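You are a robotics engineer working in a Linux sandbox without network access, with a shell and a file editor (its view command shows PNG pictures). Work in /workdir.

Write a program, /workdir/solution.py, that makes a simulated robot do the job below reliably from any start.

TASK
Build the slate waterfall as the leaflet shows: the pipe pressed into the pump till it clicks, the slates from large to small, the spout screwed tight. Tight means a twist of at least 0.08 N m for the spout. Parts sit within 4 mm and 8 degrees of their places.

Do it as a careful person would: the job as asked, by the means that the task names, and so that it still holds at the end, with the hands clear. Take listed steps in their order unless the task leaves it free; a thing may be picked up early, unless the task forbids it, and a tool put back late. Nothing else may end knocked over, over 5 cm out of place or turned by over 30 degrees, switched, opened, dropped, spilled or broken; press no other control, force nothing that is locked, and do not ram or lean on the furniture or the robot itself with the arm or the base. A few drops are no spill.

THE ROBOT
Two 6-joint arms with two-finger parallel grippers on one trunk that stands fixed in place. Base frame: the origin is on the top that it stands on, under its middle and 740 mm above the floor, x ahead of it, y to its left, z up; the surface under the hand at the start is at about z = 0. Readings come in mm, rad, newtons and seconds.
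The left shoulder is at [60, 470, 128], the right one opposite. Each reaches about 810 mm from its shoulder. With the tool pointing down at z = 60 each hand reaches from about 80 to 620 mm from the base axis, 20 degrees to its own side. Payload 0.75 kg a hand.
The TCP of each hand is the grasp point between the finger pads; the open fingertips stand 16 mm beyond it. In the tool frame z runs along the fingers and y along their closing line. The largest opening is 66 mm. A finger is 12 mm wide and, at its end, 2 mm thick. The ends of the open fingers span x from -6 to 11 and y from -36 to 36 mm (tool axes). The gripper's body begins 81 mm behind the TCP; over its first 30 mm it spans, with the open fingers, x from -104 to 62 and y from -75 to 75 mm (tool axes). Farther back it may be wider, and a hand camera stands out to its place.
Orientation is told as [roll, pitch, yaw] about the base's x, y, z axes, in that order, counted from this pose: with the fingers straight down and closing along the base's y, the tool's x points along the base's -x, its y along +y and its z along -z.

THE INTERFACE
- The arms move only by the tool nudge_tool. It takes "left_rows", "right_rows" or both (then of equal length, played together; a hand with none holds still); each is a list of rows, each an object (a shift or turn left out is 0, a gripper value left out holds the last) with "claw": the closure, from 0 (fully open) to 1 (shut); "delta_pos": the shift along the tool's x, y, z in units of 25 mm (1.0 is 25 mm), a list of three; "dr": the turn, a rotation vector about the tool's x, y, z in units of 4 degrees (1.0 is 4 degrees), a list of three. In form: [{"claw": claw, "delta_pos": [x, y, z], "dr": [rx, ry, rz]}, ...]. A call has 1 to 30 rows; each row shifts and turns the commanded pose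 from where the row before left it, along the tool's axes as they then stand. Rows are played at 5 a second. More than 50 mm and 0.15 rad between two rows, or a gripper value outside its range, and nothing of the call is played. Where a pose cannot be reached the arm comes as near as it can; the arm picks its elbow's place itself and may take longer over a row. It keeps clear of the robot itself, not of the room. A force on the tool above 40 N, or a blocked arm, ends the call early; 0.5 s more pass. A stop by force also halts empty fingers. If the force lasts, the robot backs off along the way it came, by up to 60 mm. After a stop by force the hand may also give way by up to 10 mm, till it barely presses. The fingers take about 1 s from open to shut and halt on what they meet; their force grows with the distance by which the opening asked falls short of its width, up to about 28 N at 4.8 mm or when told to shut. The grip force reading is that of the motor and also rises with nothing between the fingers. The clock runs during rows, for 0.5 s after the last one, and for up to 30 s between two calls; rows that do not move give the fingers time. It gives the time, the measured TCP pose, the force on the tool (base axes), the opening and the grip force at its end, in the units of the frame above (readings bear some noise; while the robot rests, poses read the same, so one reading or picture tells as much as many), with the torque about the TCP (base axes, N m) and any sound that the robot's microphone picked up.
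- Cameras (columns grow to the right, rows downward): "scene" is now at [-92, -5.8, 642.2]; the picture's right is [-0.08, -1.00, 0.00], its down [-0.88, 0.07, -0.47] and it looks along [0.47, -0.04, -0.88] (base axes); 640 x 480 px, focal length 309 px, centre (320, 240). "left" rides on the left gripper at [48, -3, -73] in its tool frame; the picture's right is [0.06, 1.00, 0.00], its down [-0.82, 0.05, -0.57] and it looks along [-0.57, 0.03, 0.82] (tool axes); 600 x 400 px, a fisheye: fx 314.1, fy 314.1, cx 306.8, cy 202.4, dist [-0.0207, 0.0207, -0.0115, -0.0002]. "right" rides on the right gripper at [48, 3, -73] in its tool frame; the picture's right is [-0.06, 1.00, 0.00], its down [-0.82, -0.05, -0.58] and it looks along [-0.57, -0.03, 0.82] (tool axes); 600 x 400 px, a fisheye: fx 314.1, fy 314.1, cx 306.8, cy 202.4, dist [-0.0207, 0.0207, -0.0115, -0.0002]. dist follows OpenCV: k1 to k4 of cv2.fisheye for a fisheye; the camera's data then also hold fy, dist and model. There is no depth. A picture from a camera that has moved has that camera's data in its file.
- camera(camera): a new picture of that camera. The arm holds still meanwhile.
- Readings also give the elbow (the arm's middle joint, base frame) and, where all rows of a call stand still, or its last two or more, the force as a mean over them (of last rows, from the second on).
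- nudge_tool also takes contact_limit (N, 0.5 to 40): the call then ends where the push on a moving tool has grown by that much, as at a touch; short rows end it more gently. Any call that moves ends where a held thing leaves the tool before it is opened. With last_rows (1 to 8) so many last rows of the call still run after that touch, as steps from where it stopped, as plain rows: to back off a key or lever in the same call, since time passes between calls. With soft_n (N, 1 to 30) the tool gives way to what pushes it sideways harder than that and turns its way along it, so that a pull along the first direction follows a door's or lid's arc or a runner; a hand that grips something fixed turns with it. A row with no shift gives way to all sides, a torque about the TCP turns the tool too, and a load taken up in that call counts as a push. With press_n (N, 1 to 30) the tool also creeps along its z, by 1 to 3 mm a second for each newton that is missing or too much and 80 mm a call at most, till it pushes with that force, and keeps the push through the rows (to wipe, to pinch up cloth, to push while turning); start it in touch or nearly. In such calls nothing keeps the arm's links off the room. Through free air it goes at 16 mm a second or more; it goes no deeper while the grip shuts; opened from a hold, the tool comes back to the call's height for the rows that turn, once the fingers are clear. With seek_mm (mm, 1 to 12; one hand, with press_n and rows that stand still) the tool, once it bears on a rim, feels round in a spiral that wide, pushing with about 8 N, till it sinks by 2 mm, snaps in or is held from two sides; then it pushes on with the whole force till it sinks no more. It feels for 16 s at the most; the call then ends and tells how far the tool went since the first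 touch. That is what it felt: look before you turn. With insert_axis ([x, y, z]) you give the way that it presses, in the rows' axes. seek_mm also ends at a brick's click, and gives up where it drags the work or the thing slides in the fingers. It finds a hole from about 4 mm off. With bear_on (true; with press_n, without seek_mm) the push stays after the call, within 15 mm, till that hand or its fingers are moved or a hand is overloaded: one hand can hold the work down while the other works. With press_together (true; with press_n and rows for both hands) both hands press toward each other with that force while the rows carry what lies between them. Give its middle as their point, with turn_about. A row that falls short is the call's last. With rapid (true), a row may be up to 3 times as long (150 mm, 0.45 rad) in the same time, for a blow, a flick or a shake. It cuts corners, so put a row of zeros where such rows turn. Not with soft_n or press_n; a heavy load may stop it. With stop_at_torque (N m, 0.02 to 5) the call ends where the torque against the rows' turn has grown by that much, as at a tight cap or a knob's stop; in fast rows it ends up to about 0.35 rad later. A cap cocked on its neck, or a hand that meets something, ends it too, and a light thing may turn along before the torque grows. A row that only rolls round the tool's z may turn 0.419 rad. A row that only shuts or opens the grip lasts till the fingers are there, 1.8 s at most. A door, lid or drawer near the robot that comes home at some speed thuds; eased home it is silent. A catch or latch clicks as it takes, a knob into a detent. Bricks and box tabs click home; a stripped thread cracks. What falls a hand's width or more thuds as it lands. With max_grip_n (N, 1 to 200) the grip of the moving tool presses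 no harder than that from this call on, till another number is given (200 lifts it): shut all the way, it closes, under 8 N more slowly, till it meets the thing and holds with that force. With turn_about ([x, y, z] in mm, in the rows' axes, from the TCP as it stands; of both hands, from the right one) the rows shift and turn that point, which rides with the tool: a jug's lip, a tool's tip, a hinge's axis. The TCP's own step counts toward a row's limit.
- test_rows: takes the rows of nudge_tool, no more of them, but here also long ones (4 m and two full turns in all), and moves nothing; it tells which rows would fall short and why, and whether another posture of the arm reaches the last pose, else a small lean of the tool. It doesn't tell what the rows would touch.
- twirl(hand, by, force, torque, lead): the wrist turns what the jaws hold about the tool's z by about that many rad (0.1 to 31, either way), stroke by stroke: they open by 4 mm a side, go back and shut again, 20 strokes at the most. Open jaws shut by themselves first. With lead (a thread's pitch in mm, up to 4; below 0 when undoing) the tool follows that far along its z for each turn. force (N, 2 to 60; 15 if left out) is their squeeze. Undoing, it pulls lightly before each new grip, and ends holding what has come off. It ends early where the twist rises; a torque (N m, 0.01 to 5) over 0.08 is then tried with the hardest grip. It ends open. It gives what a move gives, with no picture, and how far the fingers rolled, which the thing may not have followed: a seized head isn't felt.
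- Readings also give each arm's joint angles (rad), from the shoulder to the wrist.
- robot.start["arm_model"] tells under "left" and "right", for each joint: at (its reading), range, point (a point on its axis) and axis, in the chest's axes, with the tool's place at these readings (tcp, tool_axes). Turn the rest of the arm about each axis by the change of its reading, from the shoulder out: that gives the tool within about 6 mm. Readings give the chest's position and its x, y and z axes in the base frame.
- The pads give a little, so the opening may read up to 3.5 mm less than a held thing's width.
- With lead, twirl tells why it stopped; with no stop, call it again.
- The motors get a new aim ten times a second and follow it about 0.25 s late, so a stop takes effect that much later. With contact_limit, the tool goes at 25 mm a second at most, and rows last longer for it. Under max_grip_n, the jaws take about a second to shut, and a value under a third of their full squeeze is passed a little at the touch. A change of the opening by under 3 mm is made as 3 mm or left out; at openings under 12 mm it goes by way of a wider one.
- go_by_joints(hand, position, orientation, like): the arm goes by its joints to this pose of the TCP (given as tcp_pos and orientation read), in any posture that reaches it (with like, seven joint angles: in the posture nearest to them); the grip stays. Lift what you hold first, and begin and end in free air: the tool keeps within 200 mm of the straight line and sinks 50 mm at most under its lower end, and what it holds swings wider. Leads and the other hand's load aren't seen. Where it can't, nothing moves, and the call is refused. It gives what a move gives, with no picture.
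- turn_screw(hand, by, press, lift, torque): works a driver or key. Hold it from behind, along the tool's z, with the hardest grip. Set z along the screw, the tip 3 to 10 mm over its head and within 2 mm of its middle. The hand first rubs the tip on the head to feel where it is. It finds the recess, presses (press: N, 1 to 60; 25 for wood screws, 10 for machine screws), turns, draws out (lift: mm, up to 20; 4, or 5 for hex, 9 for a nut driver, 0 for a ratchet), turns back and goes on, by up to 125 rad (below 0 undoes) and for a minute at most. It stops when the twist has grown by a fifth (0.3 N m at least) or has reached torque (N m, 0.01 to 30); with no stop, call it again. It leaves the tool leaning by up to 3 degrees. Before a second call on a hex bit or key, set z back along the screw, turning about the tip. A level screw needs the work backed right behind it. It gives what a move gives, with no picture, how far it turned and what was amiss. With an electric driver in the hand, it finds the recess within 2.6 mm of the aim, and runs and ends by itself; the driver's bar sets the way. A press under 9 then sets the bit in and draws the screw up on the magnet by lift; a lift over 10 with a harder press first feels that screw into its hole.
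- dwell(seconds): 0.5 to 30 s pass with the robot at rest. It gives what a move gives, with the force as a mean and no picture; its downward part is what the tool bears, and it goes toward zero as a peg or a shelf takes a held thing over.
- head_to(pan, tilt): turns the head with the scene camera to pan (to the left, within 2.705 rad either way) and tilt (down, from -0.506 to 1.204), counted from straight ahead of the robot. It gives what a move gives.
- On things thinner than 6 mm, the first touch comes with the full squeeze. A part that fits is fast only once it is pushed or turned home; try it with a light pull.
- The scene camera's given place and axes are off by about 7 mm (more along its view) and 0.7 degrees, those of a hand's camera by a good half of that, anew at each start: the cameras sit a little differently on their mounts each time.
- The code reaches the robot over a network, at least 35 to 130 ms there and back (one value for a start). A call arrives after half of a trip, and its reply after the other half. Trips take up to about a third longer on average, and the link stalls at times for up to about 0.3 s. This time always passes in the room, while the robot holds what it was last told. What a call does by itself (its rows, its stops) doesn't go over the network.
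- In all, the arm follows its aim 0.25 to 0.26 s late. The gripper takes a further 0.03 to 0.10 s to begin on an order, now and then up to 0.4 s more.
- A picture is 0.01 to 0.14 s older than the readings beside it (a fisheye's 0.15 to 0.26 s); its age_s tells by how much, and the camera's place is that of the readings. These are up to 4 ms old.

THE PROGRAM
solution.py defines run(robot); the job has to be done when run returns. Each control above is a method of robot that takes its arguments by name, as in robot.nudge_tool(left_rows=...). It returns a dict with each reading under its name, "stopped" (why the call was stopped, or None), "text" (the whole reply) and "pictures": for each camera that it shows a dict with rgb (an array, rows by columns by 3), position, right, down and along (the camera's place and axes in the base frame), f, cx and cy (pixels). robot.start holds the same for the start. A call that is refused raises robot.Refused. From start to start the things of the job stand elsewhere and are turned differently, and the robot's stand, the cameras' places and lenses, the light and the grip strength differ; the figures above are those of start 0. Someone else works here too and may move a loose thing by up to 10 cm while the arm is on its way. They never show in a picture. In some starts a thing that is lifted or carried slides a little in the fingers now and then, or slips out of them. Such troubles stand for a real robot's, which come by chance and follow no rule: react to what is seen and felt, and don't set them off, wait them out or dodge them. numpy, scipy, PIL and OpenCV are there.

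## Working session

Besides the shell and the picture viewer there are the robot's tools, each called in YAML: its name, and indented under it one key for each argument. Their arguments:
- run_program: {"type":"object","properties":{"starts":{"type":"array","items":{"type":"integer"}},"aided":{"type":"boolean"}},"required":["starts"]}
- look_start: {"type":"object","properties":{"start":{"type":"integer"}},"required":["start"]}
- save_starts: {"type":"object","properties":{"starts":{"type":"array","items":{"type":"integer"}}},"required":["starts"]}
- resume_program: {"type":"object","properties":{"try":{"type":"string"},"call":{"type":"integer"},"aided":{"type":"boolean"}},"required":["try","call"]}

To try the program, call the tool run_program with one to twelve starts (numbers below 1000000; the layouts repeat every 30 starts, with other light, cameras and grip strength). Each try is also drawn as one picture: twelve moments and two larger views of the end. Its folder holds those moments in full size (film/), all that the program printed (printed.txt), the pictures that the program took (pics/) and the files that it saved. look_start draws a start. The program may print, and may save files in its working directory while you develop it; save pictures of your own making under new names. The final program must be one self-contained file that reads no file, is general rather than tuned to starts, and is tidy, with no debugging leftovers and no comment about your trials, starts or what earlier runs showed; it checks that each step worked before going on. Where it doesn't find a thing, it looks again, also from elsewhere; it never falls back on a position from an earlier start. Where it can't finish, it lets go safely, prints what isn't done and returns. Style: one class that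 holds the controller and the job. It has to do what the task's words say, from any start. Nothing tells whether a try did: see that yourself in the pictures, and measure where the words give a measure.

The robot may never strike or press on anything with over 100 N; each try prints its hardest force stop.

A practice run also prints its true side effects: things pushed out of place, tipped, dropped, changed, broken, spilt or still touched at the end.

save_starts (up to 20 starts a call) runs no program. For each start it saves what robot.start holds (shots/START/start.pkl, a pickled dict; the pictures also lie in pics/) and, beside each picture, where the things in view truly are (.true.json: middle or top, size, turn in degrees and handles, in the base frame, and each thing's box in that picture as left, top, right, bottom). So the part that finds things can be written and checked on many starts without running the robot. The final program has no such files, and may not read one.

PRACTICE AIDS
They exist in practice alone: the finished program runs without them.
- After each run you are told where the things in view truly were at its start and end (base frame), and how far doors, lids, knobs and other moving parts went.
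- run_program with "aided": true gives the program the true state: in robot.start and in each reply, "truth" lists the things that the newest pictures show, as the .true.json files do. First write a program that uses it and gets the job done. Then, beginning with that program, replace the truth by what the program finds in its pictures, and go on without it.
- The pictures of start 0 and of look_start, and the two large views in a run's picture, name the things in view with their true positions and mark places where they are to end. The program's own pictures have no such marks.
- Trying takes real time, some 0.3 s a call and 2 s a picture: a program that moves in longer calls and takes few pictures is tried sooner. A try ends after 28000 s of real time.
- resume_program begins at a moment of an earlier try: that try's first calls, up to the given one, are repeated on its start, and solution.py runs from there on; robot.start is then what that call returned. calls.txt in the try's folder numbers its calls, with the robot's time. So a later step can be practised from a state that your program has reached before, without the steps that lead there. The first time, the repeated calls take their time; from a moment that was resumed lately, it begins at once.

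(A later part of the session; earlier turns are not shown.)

```bash
cd /workdir; sed -n 330,760p src/g_job.py
```

```text
                if corners[0][1] < 0 < corners[1][1]:
                    self.wall = wall_behind(hint.pose)

    def locate_basin(self, hint):
        """Takes the best hint for the basin, at first or after it has been moved."""
        if hint and hint.score > 0.45:
            if self.basin is None:
                self.basin = Record(kind="basin", pose=hint.pose, step=None)
                self.built.append(self.basin)
            self.move_work(nearest_stance("basin", hint.pose, self.basin.pose))
            self.sort_hints()
        elif self.basin is None:
            raise RuntimeError("the basin wasn't found")
        self.basin_lost = False

    def lose_basin(self, trouble):
        self.basin_lost, self.sighted_by = True, None
        raise RuntimeError(trouble)

    def wanted(self, kind):
        return KIT[kind] - sum(thing.kind == kind for thing in self.built)

    def add_hints(self, views, kinds, corners=TABLE):
        for view in views:
            for leaflet in self.leaflets:
                hide(view, apply(leaflet.pose, LEAFLET_CORNERS), 1)
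        for kind in kinds:
            for hint in gather(views, kind, corners):
                if sum(old.kind == kind and apart(hint, old) < 20 for old in self.refuted) < 2:
                    self.hints.append(hint)
        self.sort_hints()

    def sort_hints(self):
        """Takes the best hints that don't contradict each other for the loose things."""
        self.loose = []
        for hint in sorted(self.hints, key=lambda hint: -hint.score):
            if hint.score > 0.45 and sum(thing.kind == hint.kind for thing in self.loose) < self.wanted(hint.kind) \
                    and not any(overlap(hint, thing) for thing in self.loose + self.built):
                self.loose.append(hint)

    def forget(self, thing, kinds=KIT):
        self.hints = [hint for hint in self.hints if hint.kind not in kinds or apart(hint, thing) > 20]
        self.sort_hints()

    def nearer_hand(self, point):
        return min(HANDS, key=lambda hand: norm(point[:2] - SHOULDER[hand][:2]))

    def find(self, kind):
        """A loose thing of this kind, confirmed from close by. Looks again, and from elsewhere, as needed."""
        searches = self.searches(kind)
        while True:
            things = [thing for thing in self.loose if thing.kind == kind]
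            if things:
                thing = max(things, key=lambda thing: thing.score)
                if self.confirm(self.nearer_hand(thing.pose[:3, 3]), thing):
                    return thing
            elif not next(searches, False):
                raise RuntimeError(f"no {kind} was found")

    def searches(self, kind):
        """Each turn of this generator looks for hints in one more way."""
        self.survey()
        yield True
        beyond = self.basin.pose[:2, 3] * (1, 1.2) + (130, 0)
        for x, y in [beyond, (130, 660), (230, 470), (230, -470), (380, 620), (400, 330), (150, 220), (150, -220),
                     (400, -250), (600, -250), (400, 0), (600, 330), (420, -500), (100, 0), (130, -640)]:
            point = np.array([min(x, 560), y, 0.0])
            self.calibrate(self.nearer_hand(point))
            view = self.look_down(self.nearer_hand(point), point, 290)
            if view:
                self.add_hints([view], [kind], np.clip([point[:2] - 220, point[:2] + 220], *TABLE))
                yield True

    def confirm(self, hand, thing):
        """Looks at a thing from close by and corrects its pose. If it isn't there, what is there is noted instead."""
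        self.calibrate(hand)
        shape = SHAPES[thing.kind]
        point, distance = apply(thing.pose, 0.6 * shape.size[2] * UP), 180 + 0.5 * max(shape.size)
        side = self.random.choice((1, -1))
        view = self.look_aslant(hand, point, distance, side) if thing.kind in ("pipe", "cup") else None
        view = view or self.look_down(hand, point, distance)
        if view is None:
            raise RuntimeError(f"the {hand} hand can't get a view of the {thing.kind}")
        if self.recognise(view, thing, 22, 88):
            thing.views = [view]
            for other in self.loose:
                if other is not thing and apart(other, thing) < 220:
                    self.recognise(view, other, 16, 12)
            if thing.kind == "pipe":
                thing.views += filter(None, [self.look_aslant(hand, point, distance, -side)])
                thing.pose = self.best_fit(thing.views, shape, thing, leanings(thing.pose), [1, 1, 0, 0.03, 0.03, 0]).pose
            for view in thing.views:
                self.mark_strangers(view)
            return True
        self.refuted.append(thing)
        self.forget(thing, [thing.kind])
        self.add_hints([view], [kind for kind in KIT if self.wanted(kind)],
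                       np.clip([thing.pose[:2, 3] - 140, thing.pose[:2, 3] + 140], *TABLE))
        return False

    def recognise(self, view, thing, reach, swivel):
        """Corrects a thing's pose if the view shows it within `reach` mm and `swivel` degrees of that pose."""
        alike = likeness(beside_table(view), SHAPES[thing.kind])
        found = locate(view, thing.kind, thing.pose, reach, swivel, alike, self.screens(thing))
        if found.score > 0.5:
            thing.pose, thing.score = found.pose, 1 + found.score
        return found.score > 0.5

    def best_fit(self, views, shape, thing, starts, spread):
        return max((fit(views, shape, start, spread, (6, 4, 3, 2, 2), self.screens(thing)) for start in starts),
                   key=lambda result: result.support)

    # ------------------------------------------------------------ calibration and the work in progress

    def sight_basin(self, view, pose, reach):
        """The best fit of the basin near this pose, in a view whose own pose is in doubt."""
        shape, results = SHAPES["basin"], []
        for share in (-0.045, -0.015, 0.015, 0.045):
            start = shifted(pose, share * (pose[:3, 3] - view.pose[:3, 3]))
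            start = search(view, shape, start, reach, np.radians(np.arange(-6, 7, 2)), motion="swing")
            results.append(fit([view], shape, start, [30, 30, 15, 0.05, 0.05, 0.1], (6, 4, 3, 2, 2), self.screens(self.basin)))
        return max(results, key=lambda result: result.support)

    def repose(self, view):
        """Gives a hand's view the pose that follows from the calibration as it now stands."""
        arm = self.arms[view.hand]
        view.pose = make_pose(*true_tool(view.hand, view.q, arm.calibration)) @ true_mount(arm.mount, arm.calibration)

    def calibrate(self, hand):
        """Finds the errors of an arm's joints and of its camera's mount from views of the basin, once."""
        arm = self.arms[hand]
        if arm.sightings:
            return
        site, views, sightings = make_site(self.basin.pose, 1.5 if self.sighted_by else 15), [], []
        arm.calibration[:] = 0
        for option in CALIBRATION_VIEWS:
            view = self.look(hand, apply(upright(*site.place), 30 * UP), [option]) if len(views) < 9 else None
            result = view and self.sight_basin(view, upright(*site.place), 30 if len(views) > 1 else 60)
            if result and result.support > 0.62 and result.seen > 0.4:
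                views.append(view)
                sightings.append(make_sighting(result.matches[0], site))
                adjust(sightings, arm.calibration)
        for index, view in enumerate(views):
            self.repose(view)
            result = fit([view], SHAPES["basin"], upright(*site.place), [5, 5, 5, 0.02, 0.02, 0.02], (4, 3, 2, 2), self.screens(self.basin))
            if result.support > 0.62:
                sightings[index] = make_sighting(result.matches[0], site)
        while len(sightings) >= 5:
            errors = adjust(sightings, arm.calibration)
            if max(errors) < 0.7:
                arm.sightings = sightings
                if self.sighted_by is None:
                    self.move_work(upright(*site.place))
                return
            del sightings[np.argmax(errors)]
        arm.calibration[:] = 0
        self.lose_basin(f"the {hand} hand's views of the basin don't agree")

    def move_work(self, pose):
        """Gives the basin a new pose, and all that is built in it."""
        change = pose @ inverse(self.basin.pose)
        for thing in self.built:
            thing.pose = pose if thing is self.basin else change @ thing.pose

    def part(self, kind):
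        return next((thing for thing in self.built if thing.kind == kind), None)

    def inspect(self, hand):
        """Two views of the work from different sides. They update the basin, the calibration and the pipe."""
        self.calibrate(hand)
        arm, shape, pipe = self.arms[hand], SHAPES["basin"], self.part("pipe")
        point, distance = (apply(self.basin.pose, 130 * UP), 215) if pipe else (apply(self.basin.pose, 35 * UP), 210)
        views = []
        for side in (1, -1):
            view = self.look_aslant(hand, point, distance, side)
            if view is None:
                raise RuntimeError(f"the {hand} hand can't get a view of the basin")
            views.append(view)
        starts = [self.basin.pose, *(search(view, shape, self.basin.pose, 12, np.radians([-2, -1, 0, 1, 2])) for view in views)]
        self.move_work(max((fit(views, shape, start, slide_spread(shape), screens=self.screens(self.basin)) for start in starts),
                           key=lambda result: result.support).pose)
        site = make_site(self.basin.pose)
        results = [fit([view], shape, self.basin.pose, [2, 2, 2, 0.01, 0.01, 0.01], screens=self.screens(self.basin))
                   for view in views]
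        if min(result.support for result in results) < 0.55:
            self.lose_basin("the basin isn't where it was")
        arm.sightings += [make_sighting(result.matches[0], site) for result in results]
        adjust(arm.sightings, arm.calibration)
        self.move_work(upright(*site.place))
        for view in views:
            self.repose(view)
        self.sighted_by = hand
        watched = ("pump",) if not pipe else ("deck",) if self.part("spout") else ("deck", "pipe")
        for thing in self.built[1:]:
            if thing is self.built[-1] or thing.kind in watched:
                self.measure(views, thing)

    def measure(self, views, thing):
        """Fits a built part, starting from its place, and notes whether it is seen there."""
        shape = SHAPES.get(f"built {thing.kind}", SHAPES[thing.kind])
        starts = [nearest_stance(thing.kind, self.goal(thing.step), thing.pose)]
        spread = [2, 2, 2, 0.02, 0.02, 0 if shape.round else 0.08]
        if thing.kind == "pipe":
            starts, spread = leanings(starts[0]), [0.7, 0.7, 0.7, 0.03, 0.03, 0]
        if thing.kind == "spout":
            starts = [search(view, shape, shifted(starts[0], rise * UP), 14) for rise in (0, 3.5, 7) for view in views]
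        result = self.best_fit(views, shape, thing, starts, spread)
        thing.seen, thing.views = result.support > 0.45, views
        thing.pose = result.pose if thing.seen else starts[0]

    # ------------------------------------------------------------ choosing a grip

    def opening_for(self, hand, path, grip, boxes):
        """How wide the fingers may open round a part along this path, and how far the arm then keeps from the boxes."""
        for spare in (16, 11, 7):
            opening = min(grip.width + spare, FULL_OPENING) if grip.width else 0
            gap = self.clearance(hand, path, boxes, hand_balls(opening)).min()
            if gap > 3 or gap < -5:
                break
        return opening, gap

    def shaft(self, hand, tool, height):
        """The joint vectors from just under this pose of the tool up by `height`; None if the arm can't take them."""
        path = [self.joints_for(hand, shifted(tool, rise * UP)) for rise in np.linspace(-3, height, 4)]
        return None if any(q is None for q in path) else np.array(path)

    def access(self, hand, kind, pose, grip, top, boxes, carried=True):
        """The cost of coming straight down from height `top` to a part at `pose`; infinite if that can't be done."""
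        path = self.shaft(hand, pose @ grip.pose, top - pose[2, 3])
        if path is None:
            return math.inf
        opening, gap = self.opening_for(hand, path, grip, boxes)
        balls = np.vstack([hand_balls(opening), balls_of(kind, inverse(grip.pose))]) if carried else hand_balls(opening)
        room = gaps(*arm_balls(hand, path, hand_balls(opening)), SHOULDER_GUARDS).min()
        if gap < 0.5 or room < -15 or self.clearance(hand, path[-1], boxes, balls)[0] < 10:
            return math.inf
        if room < 28 and not self.accepted(hand, path, min(opening + 6, FULL_OPENING)):
            return math.inf
        strain = max(0, 0.9 - path[:, 2].min()) * 3 + max(0, 0.55 - path[:, 4].min()) * 4 + norm(path[0, [3, 5]] * (0.35, 0.18))
        return 10 / (gap + 1.5) + 8 / max(opening - grip.width, 4) - 0.5 + strain + 0.08 * max(0, 15 - room)

    def best_pick(self, hand, thing, grip):
        """The cheapest (cost, stance) for taking a loose thing with this grip."""
        boxes = self.obstacles(thing)
        return min(((self.access(hand, thing.kind, pose, grip, TRAVEL_HEIGHT, boxes) + self.crowding(thing, pose, grip), pose)
                    for pose in stances(thing.kind, thing.pose)), key=lambda option: option[0])

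    def crowding(self, thing, pose, grip):
        """A cost for unknown things that show where the hand would come down; close views count the most."""
        balls = hand_balls(min(grip.width + 16, FULL_OPENING))
        points = (apply(pose @ grip.pose, balls[:, :3])[:, None] + (balls[:, 3, None, None] + 3) * UNDERSIDE).reshape(-1, 3)
        points = points[points[:, 2] < CLUTTER_HEIGHT]
        strange, shown = np.zeros(len(points)), 0.05
        for view in (*getattr(thing, "views", ()), *self.overviews):
            uv = pixels(view, points)
            weight = sample(view.free, uv) * (1 if view.hand else 0.1)
            strange, shown = strange + weight * sample(view.strangers, uv), shown + weight
        return 1.5 * np.sort(strange / shown * np.minimum(1, (CLUTTER_HEIGHT - points[:, 2]) / 30))[-6:].sum()

    def best_place(self, hand, step, grip, pose=None, top=None):
        """The cheapest (cost, stance) for setting a part in its place with this grip, or for gripping it at `pose`."""
        boxes, carried, top = self.surroundings(step), pose is None, top or self.hover_height(step)
        pose = shifted(self.goal(step), (step.rest - step.place[2, 3]) * UP) if carried else pose
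        return min(((self.access(hand, step.kind, stance, grip, top, boxes, carried), stance)
                    for stance in stances(step.kind, pose)), key=lambda option: option[0])

    def surroundings(self, step):
        """What the hand has to keep clear of at a part's place."""
        beside = ("basin", "cup") if step.kind in ("pipe", "spout") else ("basin", "cup", "pipe")
        return self.obstacles(*(thing for thing in self.built if thing.kind not in beside or thing.step is step))

    @staticmethod
    def hover_height(step):
        return PIPE_TOP + 25 if step.guide == "pipe" else TRAVEL_HEIGHT + 20 * (step.kind == "cup")

    def goal(self, step):
        """Where a part is to end: over the middle of its guide, and turned with the basin."""
        base = self.part("deck").pose if step.guide == "deck" else self.basin.pose
        goal = upright(*base[:2, 3], 0, yaw_of(base)) @ step.place
        if step.guide == "pump":
            pump = self.part("pump").pose
            goal = upright(*apply(pump, 34 * UP)[:2], goal[2, 3], yaw_of(pump))
        return self.on_pipe(goal) if step.guide == "pipe" else goal

    def on_pipe(self, pose):
        """The pose, shifted sideways onto the pipe's axis."""
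        pipe = self.part("pipe").pose
        along = np.clip((pose[2, 3] + 5 - pipe[2, 3]) / pipe[2, 2], 0, 158)
        return make_pose(np.r_[apply(pipe, along * UP)[:2], pose[2, 3]], pose[:3, :3])

    def cheapest(self, hold, pick, place=lambda hand, grip: (0, None)):
        """The best hand and grip, given what the pick and the placing cost with each; None if none will do.
        Hands and leans that have had trouble in this step count as dearer."""
        best = None
        for hand, way, lean in itertools.product(HANDS, hold.ways, hold.leans):
            grip = make_grip(hold, lean, *way)
            bias = grip.cost + 0.3 * (hand != self.sighted_by)
            bias += sum(0.4 + 0.6 * (plan.grip.lean == lean) for plan in self.setbacks if plan and plan.hand == hand)
            pick_cost, start = pick(hand, grip)
            if pick_cost + bias < (best.cost if best else math.inf):
                place_cost, end = place(hand, grip)
                if pick_cost + place_cost + bias < (best.cost if best else math.inf):
                    best = Record(cost=pick_cost + place_cost + bias, hand=hand, grip=grip, start=start, end=end)
        return best

    def plan_direct(self, thing, step):
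        return self.cheapest(HOLDS[thing.kind], lambda hand, grip: self.best_pick(hand, thing, grip),
                             lambda hand, grip: self.best_place(hand, step, grip))

    def free_spots(self, thing):
        """Places on the table that are clear of everything and near to both arms, the best first."""
        shape, boxes = SHAPES[thing.kind], self.obstacles(thing)
        radius = math.hypot(*shape.size[:2]) / 2
        spots = table_grid(25, [(75, -325), (450, 326)])
        room = gaps(spots + 12 * UP, radius, boxes + [make_box(self.basin.pose, SHAPES["basin"].size)])
        reach = np.max([norm(spots[:, :2] - SHOULDER[hand][:2]) for hand in HANDS], axis=0)
        strewn = sum(sample(blur(view.strangers, 0.25 * radius + 3), pixels(view, spots)) for view in self.overviews) / 3
        merit = np.where(room > 20, np.minimum(room, 70) - 0.3 * reach - 150 * strewn, -math.inf)
        for _ in range(8):
            if merit.max() > -math.inf:
                spot = spots[merit.argmax()]
                merit[norm(spots - spot) < 70] = -math.inf
                yield [Record(kind=thing.kind, pose=upright(*spot, yaw))
                       for yaw in ((0,) if shape.round else np.radians([0, 45, 90, 135]))]

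    def plan_relay(self, thing, step):
        """A move to a free spot on the table from which the thing can be taken to its place."""
        def pick(hand, grip):
            return self.best_pick(hand, thing, grip)

        best, hold = None, HOLDS[thing.kind]
        usual = self.cheapest(hold, pick)
        makeshift = thing.kind in MAKESHIFTS and (not usual or usual.cost > 5) and self.cheapest(MAKESHIFTS[thing.kind], pick)
        if makeshift and (not usual or makeshift.cost + 2 < usual.cost):
            hold = MAKESHIFTS[thing.kind]
        for spot in self.free_spots(thing) if thing.kind != "pipe" and (usual or makeshift) else ():
            for there in spot:
                first = self.cheapest(hold, pick, lambda hand, grip: self.best_pick(hand, there, grip))
                second = first and self.plan_direct(there, step)
                if second and (best is None or first.cost + second.cost < best.cost):
                    best, best.cost = first, first.cost + second.cost
            if best and best.cost < 6:
                break
        return best

    def plan_drag(self, slate):
        """A straight pull, with the shut fingertips in a slate's hole, to where there is more room round it."""
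        boxes, points, options = self.obstacles(slate), balls_of(slate.kind, slate.pose)[:, :3], []
        for way in level(np.vstack([circle(2 * length, count=16) for length in (70, 120)]), 0):
            end, room = slate.pose[:3, 3] + way, gaps(points + np.linspace((0, 0, 0), way, 7)[:, None], 0, boxes).min(1)
            if room.min() > min(room[0], 6) - 1 and end[0] > 40:
                reach = max(norm(end[:2] - SHOULDER[hand][:2]) for hand in HANDS)
                options.append((min(room[-1], gaps(end, 0, SHOULDER_GUARDS) - 30, 50) - 0.1 * (reach + norm(way)), way))
        for _, way in sorted(options, key=lambda option: -option[0])[:6]:
            def pull(hand, grip):
                return min(((sum(self.access(hand, slate.kind, pose, grip, TRAVEL_HEIGHT, boxes, False)
                                 for pose in (stance, shifted(stance, way))), stance)
                            for stance in stances(slate.kind, slate.pose)), key=lambda option: option[0])

            plan = self.cheapest(HOOK, pull)
            if plan:
                plan.end = shifted(plan.start, way)
                return plan
        return None

    # ------------------------------------------------------------ taking hold

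    def approach(self, thing, plan, top):
        """Brings the open fingers down round a thing, from where it would hang at height `top`. Returns its stance."""
        def tool(rise):
            return thing.pose @ upright(0, 0, rise) @ stance @ plan.grip.pose

        hand, self.plan, stance = plan.hand, plan, inverse(thing.pose) @ plan.start
        if not any(self.travel(hand, self.joints_for(hand, tool(top + extra - plan.start[2, 3]))) for extra in (0, 30, 60)):
            raise RuntimeError(f"the {hand} arm finds no way to the {thing.kind}")
        self.slide(hand, tool(52))
        self.begin_steering(hand)
        self.sight_closely(self.picture(hand), thing)
        self.open_round(hand, tool(0), plan.grip, thing)
        for rise in (40, 30, 22, 15, 9, 4, 0):
            if self.steer(hand, tool(rise), PAD)[2] > 4 and self.arms[hand].force[2] > 7:
                raise RuntimeError(f"the fingers met something on their way to the {thing.kind}")
        return thing.pose @ stance

    def sight_closely(self, view, thing):
        """Corrects a thing's pose by a view from just over it, together with its earlier views if they agree."""
        shape, wobble = SHAPES[thing.kind], 0.02 * (thing.kind == "pipe")
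        spread = np.array([3, 3, 1.5, wobble, wobble, 0 if shape.round else 0.05])
        starts = [thing.pose, search(view, shape, thing.pose, 7)]
        joint = self.best_fit([*thing.views, view], shape, thing, starts, spread)
        alone = self.best_fit([view], shape, thing, starts, spread * (1, 1, 0.4, 0.3, 0.3, 1))
        if alone.support < 0.4:
            raise RuntimeError(f"the {thing.kind} isn't where it was")
        thing.pose = joint.pose if joint.matches[-1].agree.mean() > alone.support - 0.1 else alone.pose

    def open_round(self, hand, tool, grip, thing):
        """Opens the fingers as wide as is safe round a thing, for the tool at this pose and above it."""
        step, path = getattr(thing, "step", None), self.shaft(hand, tool, 50)
        boxes = self.surroundings(step) if step else self.obstacles(thing)
        self.set_opening(hand, self.opening_for(hand, self.arms[hand].q if path is None else path, grip, boxes)[0])

    def shut(self, hand, grip, kind):
        self.set_opening(hand, 0, max_grip_n=grip.squeeze)
        self.call("dwell", seconds=0.7)
        if not max(min(grip.width, SHAPES[kind].size[1]) - 7, 2) < self.arms[hand].opening < grip.width + 4:
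            raise RuntimeError(f"the fingers didn't get the {kind}")

    def pick(self, thing, plan, top=TRAVEL_HEIGHT):
        """Takes a thing and lifts it to height `top`."""
        hand, arm = plan.hand, self.arms[plan.hand]
        stance = self.approach(thing, plan, max(top, thing.pose[2, 3] + 52))
        self.shut(hand, plan.grip, thing.kind)
        arm.held = Record(kind=thing.kind, pose=inverse(self.tool(hand)) @ stance, width=arm.opening, grip=plan.grip,
                          support=None)
        arm.held.pose[1, 3] = inverse(plan.grip.pose)[1, 3]
        if thing.kind == "pipe":
            self.clicked = False
            self.stands = [Record(kind="stand", pose=upright(*stance[:2, 3], 0, yaw_of(stance)))]
        self.built = [other for other in self.built if other is not thing]
        self.forget(thing)
        self.rise(hand, top - thing.pose[2, 3])
        self.check_hold(hand)

    def drag(self, slate, plan):
        """Hooks the shut fingertips into a slate's hole and pulls it over the table."""
        start = self.approach(slate, plan, TRAVEL_HEIGHT) @ plan.grip.pose
        way = (plan.end - plan.start)[:3, 3] * (1, 1, 0)
        for step in np.linspace((0, 0, 0), way, int(norm(way) / 6))[1:]:
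            if norm(self.steer(plan.hand, shifted(start, step), PAD)[:2]) > 6:
                raise RuntimeError(f"the {slate.kind} doesn't follow the pull")
            slate.pose[:2, 3] = plan.start[:2, 3] + step[:2]
```

```bash
cd /workdir; sed -n 760,1211p src/g_job.py
```

```text
            slate.pose[:2, 3] = plan.start[:2, 3] + step[:2]
        self.rise(plan.hand, TRAVEL_HEIGHT)

    def plan_regrip(self, thing, hold, top, **placing):
        """A plan for gripping a part that is built in, with a hand that has inspected it."""
        def pick(hand, grip):
            return self.best_place(hand, thing.step, grip, thing.pose, top)

        plan = self.cheapest(HOLDS[hold], pick, **placing)
        if plan is None:
            raise RuntimeError(f"no hand can reach the {thing.kind} in its place")
        if plan.hand != self.sighted_by:
            self.inspect(plan.hand)
            plan.start = nearest_stance(thing.kind, thing.pose, plan.start)
        return plan

    def check_hold(self, hand, free=True):
        """Sees that the part is still in the fingers, and how it lies there. Most likely it has stayed or slid
        along its height; where it hangs `free`, a shift or a swing can be seen too."""
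        arm = self.arms[hand]
        held, shape = arm.held, SHAPES.get(f"held {arm.held.kind}", SHAPES[arm.held.kind])
        view = self.picture(hand)
        if arm.opening < held.width - 5:
            raise RuntimeError(f"the {held.kind} has slipped out of the fingers")
        tool, screens, usual = self.tool(hand), self.screens(), held.support or 0.75
        loose = np.array([2, 2, 2, 0.05, 0.05, 0 if shape.round else 0.05])
        firm = loose * (0, 1, 1, 1, 0, 0) if held.kind in ("pipe", "spacer", "spout") else loose

        def fitted(pose, spread, reaches=(10, 7, 5, 3, 2, 2)):
            return fit([view], shape, tool @ pose, spread, reaches, screens)

        best = fitted(held.pose, firm) if held.support is None else fitted(held.pose, 0.03 * firm, (2, 2))
        enough, shown = np.clip(best.support + 0.3, 0.5, usual - 0.15), 0.6 * best.seen
        slid = [held.pose @ sink for sink in SINKS]
        turned = [swing @ held.pose for swing in SWINGS] + [held.pose @ shift for shift in SHIFTS] if free else []
        for starts, spread, margin in (slid, firm, 0.08), (turned, loose, 0.15):
            rivals = [fitted(start, spread) for start in starts if best.support < usual - 0.15]
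            best = max([best, *(rival for rival in rivals if rival.seen > shown
                                and rival.support > max(best.support + margin, enough))], key=lambda result: result.support)
        if best.support > min(enough, usual - 0.2):
            held.pose, held.support = inverse(tool) @ best.pose, np.clip(best.support, 0.7, 0.9)
        held.askew = best.support < 0.35 or norm(to_rotvec((held.pose @ held.grip.pose)[:3, :3])) > 0.2
        return view

    def held_pose(self, hand):
        return self.tool(hand) @ self.arms[hand].held.pose

    def rise(self, hand, height):
        self.slide(hand, shifted(self.tool(hand), height * UP))

    def let_go(self, hand, thing, top):
        """Opens the fingers a little and draws the hand straight up, till it is as if the thing hung at `top`."""
        arm, height = self.arms[hand], self.held_pose(hand)[2, 3]
        self.open_round(hand, self.tool(hand), arm.held.grip, thing)
        arm.held = None
        self.rise(hand, top - height)

    # ------------------------------------------------------------ setting down

    def carry(self, hand, pose):
        arm = self.arms[hand]
        if not self.travel(hand, self.joints_for(hand, pose @ inverse(arm.held.pose))):
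            raise RuntimeError(f"the {hand} arm finds no way with the {arm.held.kind}")
        self.begin_steering(hand)
        return self.check_hold(hand)

    def check_guide(self, hand, view, guide):
        """Sees that the basin is still there, and corrects the pose of what the held part is to go on or into,
        if enough of them shows past that part."""
        held = boxes_of(Record(kind=self.arms[hand].held.kind, pose=self.held_pose(hand)))
        for thing in self.basin, guide:
            shape = SHAPES[thing.kind]
            spread = [1, 1, 0.5, 0, 0, 0 if shape.round else 0.01]
            result = fit([view], shape, thing.pose, spread, (6, 4, 3, 2, 2), self.screens(thing) + held)
            if len(result.matches[0].agree) > 60 and result.support < 0.15 and thing is self.basin:
                self.lose_basin("the basin has been moved")
            if len(result.matches[0].agree) > 25 and result.support > 0.55 and thing is guide:
                guide.pose = result.pose

    def steer_held(self, hand, pose, held_up=math.inf):
        held = self.arms[hand].held
        return self.steer(hand, pose @ inverse(held.pose), held.pose[:3, 3], held_up)

    def lower(self, hand, course, heights):
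        """Lowers the held part through these heights along `course`, which gives its pose at each.
        Tells whether it has come to bear on something."""
        arm, least = self.arms[hand], math.inf
        for height in heights:
            least = min(least + 0.5, arm.force[2])
            behind = self.steer_held(hand, course(height))[2]
            if behind > max(2.2, 6 - 0.75 * (arm.force[2] - least)):
                return True
        return False

    def enter(self, hand, course, step):
        """Taps the held part lightly on its guide's opening, a little aside each time, till it sinks in."""
        ledge = step.entry
        for offset in TAP_OFFSETS[:8 if step.kind == "pipe" else None] @ turn(2, yaw_of(self.tool(hand))).T:
            for rise in (5, 2):
                self.steer_held(hand, shifted(course(ledge + rise), offset))
            for depth, needed in ((2, 0.8), (4.5, 2.2), (7, 3.5)):
                self.steer_held(hand, shifted(course(ledge - depth), offset), held_up=1.2)
                height = self.held_pose(hand)[2, 3]
                if height < max(ledge - 3.5, step.rest + 1.5):
                    return True
                if height > ledge - needed:
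                    break
            if step.kind == "pipe":
                self.steer_held(hand, course(step.entry + 8))
                self.sight_foot(hand, 0.8 * (height - step.entry))
            else:
                ledge = np.clip(height, step.entry - 2.5, step.entry + 2.5)
        return False

    def sight_foot(self, hand, excess):
        """One picture can't tell whether the pipe has slid or swung in the fingers. Once a touch has told by how
        much its foot was thought too high, a picture gives the swing."""
        held, view = self.arms[hand].held, self.picture(hand)
        tool = self.tool(hand)
        starts = [tool @ held.pose @ upright(0, 0, 43 - excess) @ make_pose(rotation=turn(1, angle)) @ upright(0, 0, -43)
                  for angle in (0, 0.04, -0.04, 0.08, -0.08)]
        result = self.best_fit([view], SHAPES["held pipe"], held, starts, [0, 1, 0, 0.03, 0.05, 0])
        if result.support > 0.6:
            held.pose = inverse(tool) @ result.pose

    def insert(self, hand, step, goal):
        """Takes the held part from just over its guide down till it bears on its seat. Tells whether it got there."""
        def course(height):
            pose = shifted(goal, (height - goal[2, 3]) * UP)
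            return self.on_pipe(pose) if step.guide == "pipe" else pose

        if self.lower(hand, course, step.entry + np.array([24, 18, 13, 9, 6])) or not self.enter(hand, course, step):
            return False
        heights = np.r_[np.arange(step.entry - 12, step.rest + 3, -5), np.arange(step.rest + 1, step.place[2, 3] - 12, -3)]
        borne = self.lower(hand, course, heights[heights < self.held_pose(hand)[2, 3]])
        if step.kind == "deck" and not self.seated(hand, step):
            borne = self.ease_in(hand, step, nearest_stance("deck", self.basin.pose @ step.place, goal))
        if not self.seated(hand, step):
            self.check_hold(hand, free=False)
        return borne and self.seated(hand, step) or step.kind == "pipe" and self.clicked

    def seated(self, hand, step):
        pose = self.held_pose(hand)
        return step.place[2, 3] - 3 < pose[2, 3] < step.rest + 2.5 and tilt_of(pose) < 0.06

    def ease_in(self, hand, step, goal):
        """Lifts the deck off the basin's rim and lowers it again, a little aside and turned each time, till it is in."""
        for count, offset in enumerate(TAP_OFFSETS[:12]):
            pose = goal @ upright(*offset[:2], -goal[2, 3], 0.004 * math.sqrt(count) * math.sin(1.7 * count))
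            self.steer_held(hand, shifted(pose, (step.rest + 19) * UP))
            if count % 4 == 0:
                self.check_hold(hand)
            if self.lower(hand, lambda height: shifted(pose, height * UP), step.rest + np.array([15, 12, 9, 6, 3, 0, -3, -6])) \
                    and self.seated(hand, step):
                return True
        return False

    def place(self, hand, step):
        """Sets the held part in its place and lets go of it."""
        arm, top = self.arms[hand], self.hover_height(step)
        goal = self.best_place(hand, step, arm.held.grip)[1]
        view = self.carry(hand, shifted(goal, (top - goal[2, 3]) * UP))
        for attempt in range(3):
            if self.held_pose(hand)[2, 3] > step.entry + 45 or attempt:
                self.slide(hand, shifted(goal, (step.entry + 30 - goal[2, 3]) * UP) @ inverse(arm.held.pose))
                view = self.check_hold(hand)
            if arm.held.askew:
                raise RuntimeError(f"the {step.kind} lies askew in the fingers")
            self.check_guide(hand, view, self.part(step.guide))
            goal = nearest_stance(step.kind, self.goal(step), goal)
            if self.insert(hand, step, goal):
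                self.built.append(Record(kind=step.kind, pose=goal, step=step))
                self.sort_hints()
                self.let_go(hand, self.built[-1], top)
                return
            self.rise(hand, step.entry + 30 - self.held_pose(hand)[2, 3])
            self.begin_steering(hand)
        raise RuntimeError(f"the {step.kind} doesn't go into its place")

    def put_down(self, hand, pose):
        """Sets the held part on the table, or the pipe into its stand, where it becomes a loose thing."""
        def course(height):
            return shifted(pose, height * UP)

        held = self.arms[hand].held
        self.carry(hand, course(TRAVEL_HEIGHT))
        self.slide(hand, course(60 if held.kind == "pipe" else 30) @ inverse(held.pose))
        if held.kind != "pipe":
            self.lower(hand, course, [20, 12, 6, 2, -1, -4, -7])
        elif self.insert(hand, INTO_STAND, pose):
            self.stands = []
        else:
            raise RuntimeError("the pipe doesn't go back into its stand")
        there = self.held_pose(hand)
        if there[2, 3] > 12:
            raise RuntimeError(f"something is in the way of the {held.kind}")
        self.hints.append(Record(kind=held.kind, pose=upright(*there[:2, 3], 5 * (held.kind == "pipe"), yaw_of(there)), score=2.0))
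        self.sort_hints()
        self.let_go(hand, self.hints[-1], TRAVEL_HEIGHT)

    def set_aside(self, hand):
        """Frees a hand of what it holds."""
        held = self.arms[hand].held
        if held.kind == "pipe":
            return self.put_down(hand, self.stands[0].pose)
        options = [self.best_pick(hand, there, held.grip) for spot in self.free_spots(held) for there in spot]
        cost, pose = min(options, key=lambda option: option[0] + self.random.uniform(), default=(math.inf, None))
        if cost == math.inf:
            raise RuntimeError(f"there is no room to put the {held.kind} down")
        self.put_down(hand, pose)

    # ------------------------------------------------------------ the pipe's click and the spout's thread

    def press_home(self, pipe):
        """Takes the pipe by its stud, so that the fingertips bear on its shoulder, and pushes, harder each time,
        till it clicks."""
        top = pipe.pose[2, 3] + 60
        plan = self.plan_regrip(pipe, "stud", top)
        hand, arm = plan.hand, self.arms[plan.hand]
        self.approach(pipe, plan, top)
        self.shut(hand, plan.grip, "pipe")
        start = self.tool(hand)
        for force in PUSHES:
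            rest = self.joints_for(hand, shifted(start, (self.tool(hand) - start)[2, 3] * UP))
            if not self.clicked and rest is not None:
                give = force * thrust(hand, rest, PAD)
                firm = rest + lead(hand, rest, way_of(give)) + give
                self.play(hand, [*np.linspace(arm.aim, firm, 6)[1:], firm, firm])
        self.play(hand, list(np.linspace(arm.aim, arm.q + lead(hand, arm.q), 4)[1:]))
        self.set_opening(hand, plan.grip.width + 16)
        self.rise(hand, 60)

    def plan_stroke(self, hand, axis):
        """The cost and the tool poses, a step apart, of a stroke that turns the spout in, with the fingers
        as upright as the arm's reach allows while its elbow stays bent."""
        outward = math.atan2(*(axis - SHOULDER[hand][:2])[::-1])
        boxes, balls = self.obstacles(*self.built), hand_balls(41)
        for bend, lean, steps in itertools.product((0.75, 0.55, 0.35), STROKE_LEANS, (10, 8, 6, 5, 4)):
            height = PIPE_SHOULDER + 3.3 + 5 * math.cos(lean) + 6 * math.sin(lean)
            poses = [make_pose((*axis, height), tool_axes(outward - k * STROKE_STEP, lean))
                     @ upright(-5 * math.sin(lean), 0, -11) for k in range(-steps, steps + 1)]
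            path = [self.joints_for(hand, shifted(pose, rise * UP)) for pose in poses for rise in (0, 8)]
            if all(q is not None and q[2] > bend for q in path) and self.clearance(hand, path, boxes, balls).min() > 8:
                return 10 * (lean + 1 - bend), poses
        return math.inf, None

    def swing(self, hand, poses):
        """Takes the open fingers round the spout through these poses, a little raised."""
        self.sweep(hand, [self.joints_for(hand, shifted(pose, 4 * UP)) for pose in poses], 1.2)

    def stroke(self, hand, poses, grip=None, friction=0.0):
        """Steps through the poses with open fingers, or with the spout in the grip till it resists.
        Gives the twist at each step."""
        held_up = -math.inf if grip else math.inf
        for rise in (2, 0):
            self.steer(hand, shifted(poses[0], rise * UP), PAD, held_up)
        if grip:
            self.shut(hand, grip, "spout")
        twists = []
        for pose in poses[1:]:
            miss = self.steer(hand, pose, PAD, held_up)
            twists.append(self.arms[hand].twist - friction)
            if grip and (resists(twists) or norm(miss[:2]) > 2.5):
                break
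        if grip:
            self.set_opening(hand, grip.width + 16)
        return twists

    def tighten(self, spout):
        """Screws the spout down stroke by stroke, which also sets the pipe upright. The wrist's own friction is
        felt first, with open fingers. The spout is tight when a fresh grip meets the full twist at once."""
        top = spout.pose[2, 3] + 52
        costs = {hand: self.plan_stroke(hand, self.basin.pose[:2, 3])[0] for hand in HANDS}
        plan = self.plan_regrip(spout, "spout", top, place=lambda hand, grip: (costs[hand], None))
        hand, grip = plan.hand, plan.grip
        entry = self.approach(spout, plan, top) @ grip.pose
        aside = spout.pose[:2, 3] - self.basin.pose[:2, 3]
        poses = self.plan_stroke(hand, self.basin.pose[:2, 3] + aside / max(1, norm(aside)))[1]
        if poses is None:
            raise RuntimeError("the spout is too far away to be turned")
        middle = len(poses) // 2
        self.slide(hand, shifted(poses[middle], 4 * UP), 0.4)
        self.swing(hand, poses[middle::-1])
        twists = self.stroke(hand, poses)
        friction, self.tight = np.median(twists), False
        for _ in range(math.ceil(MOST_TURN / STROKE_STEP / len(twists))):
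            self.swing(hand, poses[len(twists)::-1])
            self.rezero(hand)
            twists = self.stroke(hand, poses, grip, friction)
            if len(twists) <= 5 and resists(twists):
                self.tight = True
                break
        self.swing(hand, [poses[k] for k in np.linspace(len(twists), middle, len(poses)).round().astype(int)])
        self.slide(hand, shifted(entry, 4 * UP), 0.4)
        self.rise(hand, 50)
        self.part("pipe").pose = self.goal(self.part("pipe").step)

    # ------------------------------------------------------------ the steps

    def fetch(self, step):
        """Takes the step's part in a hand that can place it, by way of a spot on the table if need be."""
        for _ in range(5):
            thing = self.find(step.kind)
            plan = self.plan_direct(thing, step)
            direct = plan is not None and plan.cost < 7
            if not direct:
                relay = self.plan_relay(thing, step)
                direct = plan is not None and (relay is None or plan.cost < relay.cost + 2)
                plan = plan if direct else relay
            plan = plan or step.kind in SLATES and self.plan_drag(thing)
            if not plan:
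                raise RuntimeError(f"no hand can take the {step.kind} to its place")
            if direct and self.sighted_by != plan.hand:
                self.inspect(plan.hand)
            if thing.views[0].hand != plan.hand and not self.confirm(plan.hand, thing):
                continue
            plan.start = nearest_stance(thing.kind, thing.pose, plan.start)
            if not plan.grip.width:
                self.drag(thing, plan)
                continue
            self.pick(thing, plan)
            if direct:
                return plan.hand
            self.put_down(plan.hand, plan.end)
        raise RuntimeError(f"the {step.kind} can't be brought to a hand")

    def review(self):
        """Inspects the part that was built in last, twice if need be. Tells what is amiss with it, or None."""
        thing = self.built[-1]
        for _ in range(2):
            self.inspect(self.sighted_by or self.nearer_hand(self.basin.pose[:3, 3]))
            miss = inverse(nearest_stance(thing.kind, self.goal(thing.step), thing.pose)) @ thing.pose
            proud = thing.step.rest - thing.step.place[2, 3] if thing.kind == "spout" and not self.tight else 0
            turned = abs(yaw_of(miss)) > 0.085 and not SHAPES[thing.kind].round
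            aside = norm(miss[:2, 3]) > (6 if thing.step.guide == "pipe" else 3.5) + 2 * proud
            if thing.seen and not aside and not turned and miss[2, 3] < proud + 3:
                return None
        return "sits off its place" if thing.seen else "isn't seen in its place"

    def complete(self, step):
        """Does what is left to do of a step."""
        if self.built[-1].step is not step:
            self.place(self.fetch(step), step)
        thing, fault = self.built[-1], self.review()
        if fault and thing.seen and step.kind not in ("pipe", "spout"):
            top = self.hover_height(step)
            plan = self.plan_regrip(thing, step.kind, max(top, thing.pose[2, 3] + 52),
                                    place=lambda hand, grip: self.best_place(hand, step, grip))
            self.pick(thing, plan, top)
            self.place(plan.hand, step)
            fault = self.review()
        if step.kind == "pipe" and not self.clicked:
            self.press_home(thing)
            if not self.clicked:
                raise RuntimeError("the pipe hasn't clicked")
            fault = self.review()
        if step.kind == "spout" and not self.tight:
            self.tighten(thing)
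            if not self.tight:
                raise RuntimeError("the spout isn't tight")
            fault = self.review()
        if fault:
            self.remarks.append(f"the {step.kind} {fault}")

    def retreat(self, hand):
        """Draws a hand up till it is in free air; toward its shoulder too, where it can't go straight up."""
        arm = self.arms[hand]
        for _ in range(9):
            if self.clearance(hand, arm.q, self.screens() + SHOULDER_GUARDS, self.balls(hand), CLUTTER_HEIGHT)[0] < 12:
                q = self.joints_for(hand, shifted(self.tool(hand), 30 * UP))
                self.sweep(hand, [arm.q - (0, 0.06, 0, 0, 0, 0) if q is None else q], 0.7)
        arm.aim = arm.q
        self.rezero(hand)

    def recover(self):
        """Brings the hands up into free air and frees them. A part that has left the fingers is looked for below them."""
        self.refuted = []
        for hand, arm in self.arms.items():
            if arm.held and arm.opening < arm.held.width - 5:
                self.hints.append(Record(kind=arm.held.kind, pose=upright(*self.held_pose(hand)[:2, 3]), score=3.0))
                self.sort_hints()
                arm.held = None
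            if not arm.parked:
                if arm.held is None:
                    self.set_opening(hand, arm.opening + 12)
                self.retreat(hand)
        if self.basin_lost:
            self.survey()
        for hand, arm in self.arms.items():
            if arm.held:
                self.set_aside(hand)
                self.sighted_by = None

    def persist(self, action, *arguments):
        """Does something, and after trouble tries again, a few times."""
        self.setbacks = []
        for attempt in range(ATTEMPTS):
            try:
                if attempt:
                    self.recover()
                return action(*arguments)
            except RuntimeError:
                self.setbacks.append(self.plan)
                if attempt == ATTEMPTS - 1:
                    raise

    def begin(self):
        """Measures the basin, and the pipe, which stands in the way of whatever is taken near it."""
        if self.basin_lost:
            self.survey()
        self.inspect(self.nearer_hand(self.basin.pose[:3, 3]))
        self.find("pipe")

    def give_up(self, hand):
        """Lowers what can't be put down properly till it touches something, and lets go of it there."""
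        arm, start = self.arms[hand], self.held_pose(hand)
        with contextlib.suppress(RuntimeError):
            self.begin_steering(hand)
            self.lower(hand, lambda height: shifted(start, (height - start[2, 3]) * UP), np.arange(start[2, 3], -10, -4))
        arm.held = None
        self.set_opening(hand, arm.opening + 16)
        self.retreat(hand)

    def withdraw(self):
        """Frees the hands and takes them to their rests."""
        self.basin_lost = False
        with contextlib.suppress(RuntimeError):
            self.recover()
        for hand in HANDS:
            if self.arms[hand].held:
                self.give_up(hand)
            self.park(hand)

    def build(self):
        """Does the leaflet's steps in their order, takes the hands clear and tells what isn't done."""
        left = list(STEPS)
        try:
            self.persist(self.begin)
            while left:
                self.persist(self.complete, left[0])
                left.pop(0)
        except RuntimeError as trouble:
            self.remarks.append(f"{trouble}; not done: {', '.join(step.kind for step in left)}")
        try:
            self.persist(self.withdraw)
        except RuntimeError as trouble:
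            self.remarks.append(f"the hands aren't clear: {trouble}")
        print("\n".join(self.remarks) or "The waterfall is built.")


def run(robot):
    Builder(robot).build()
```

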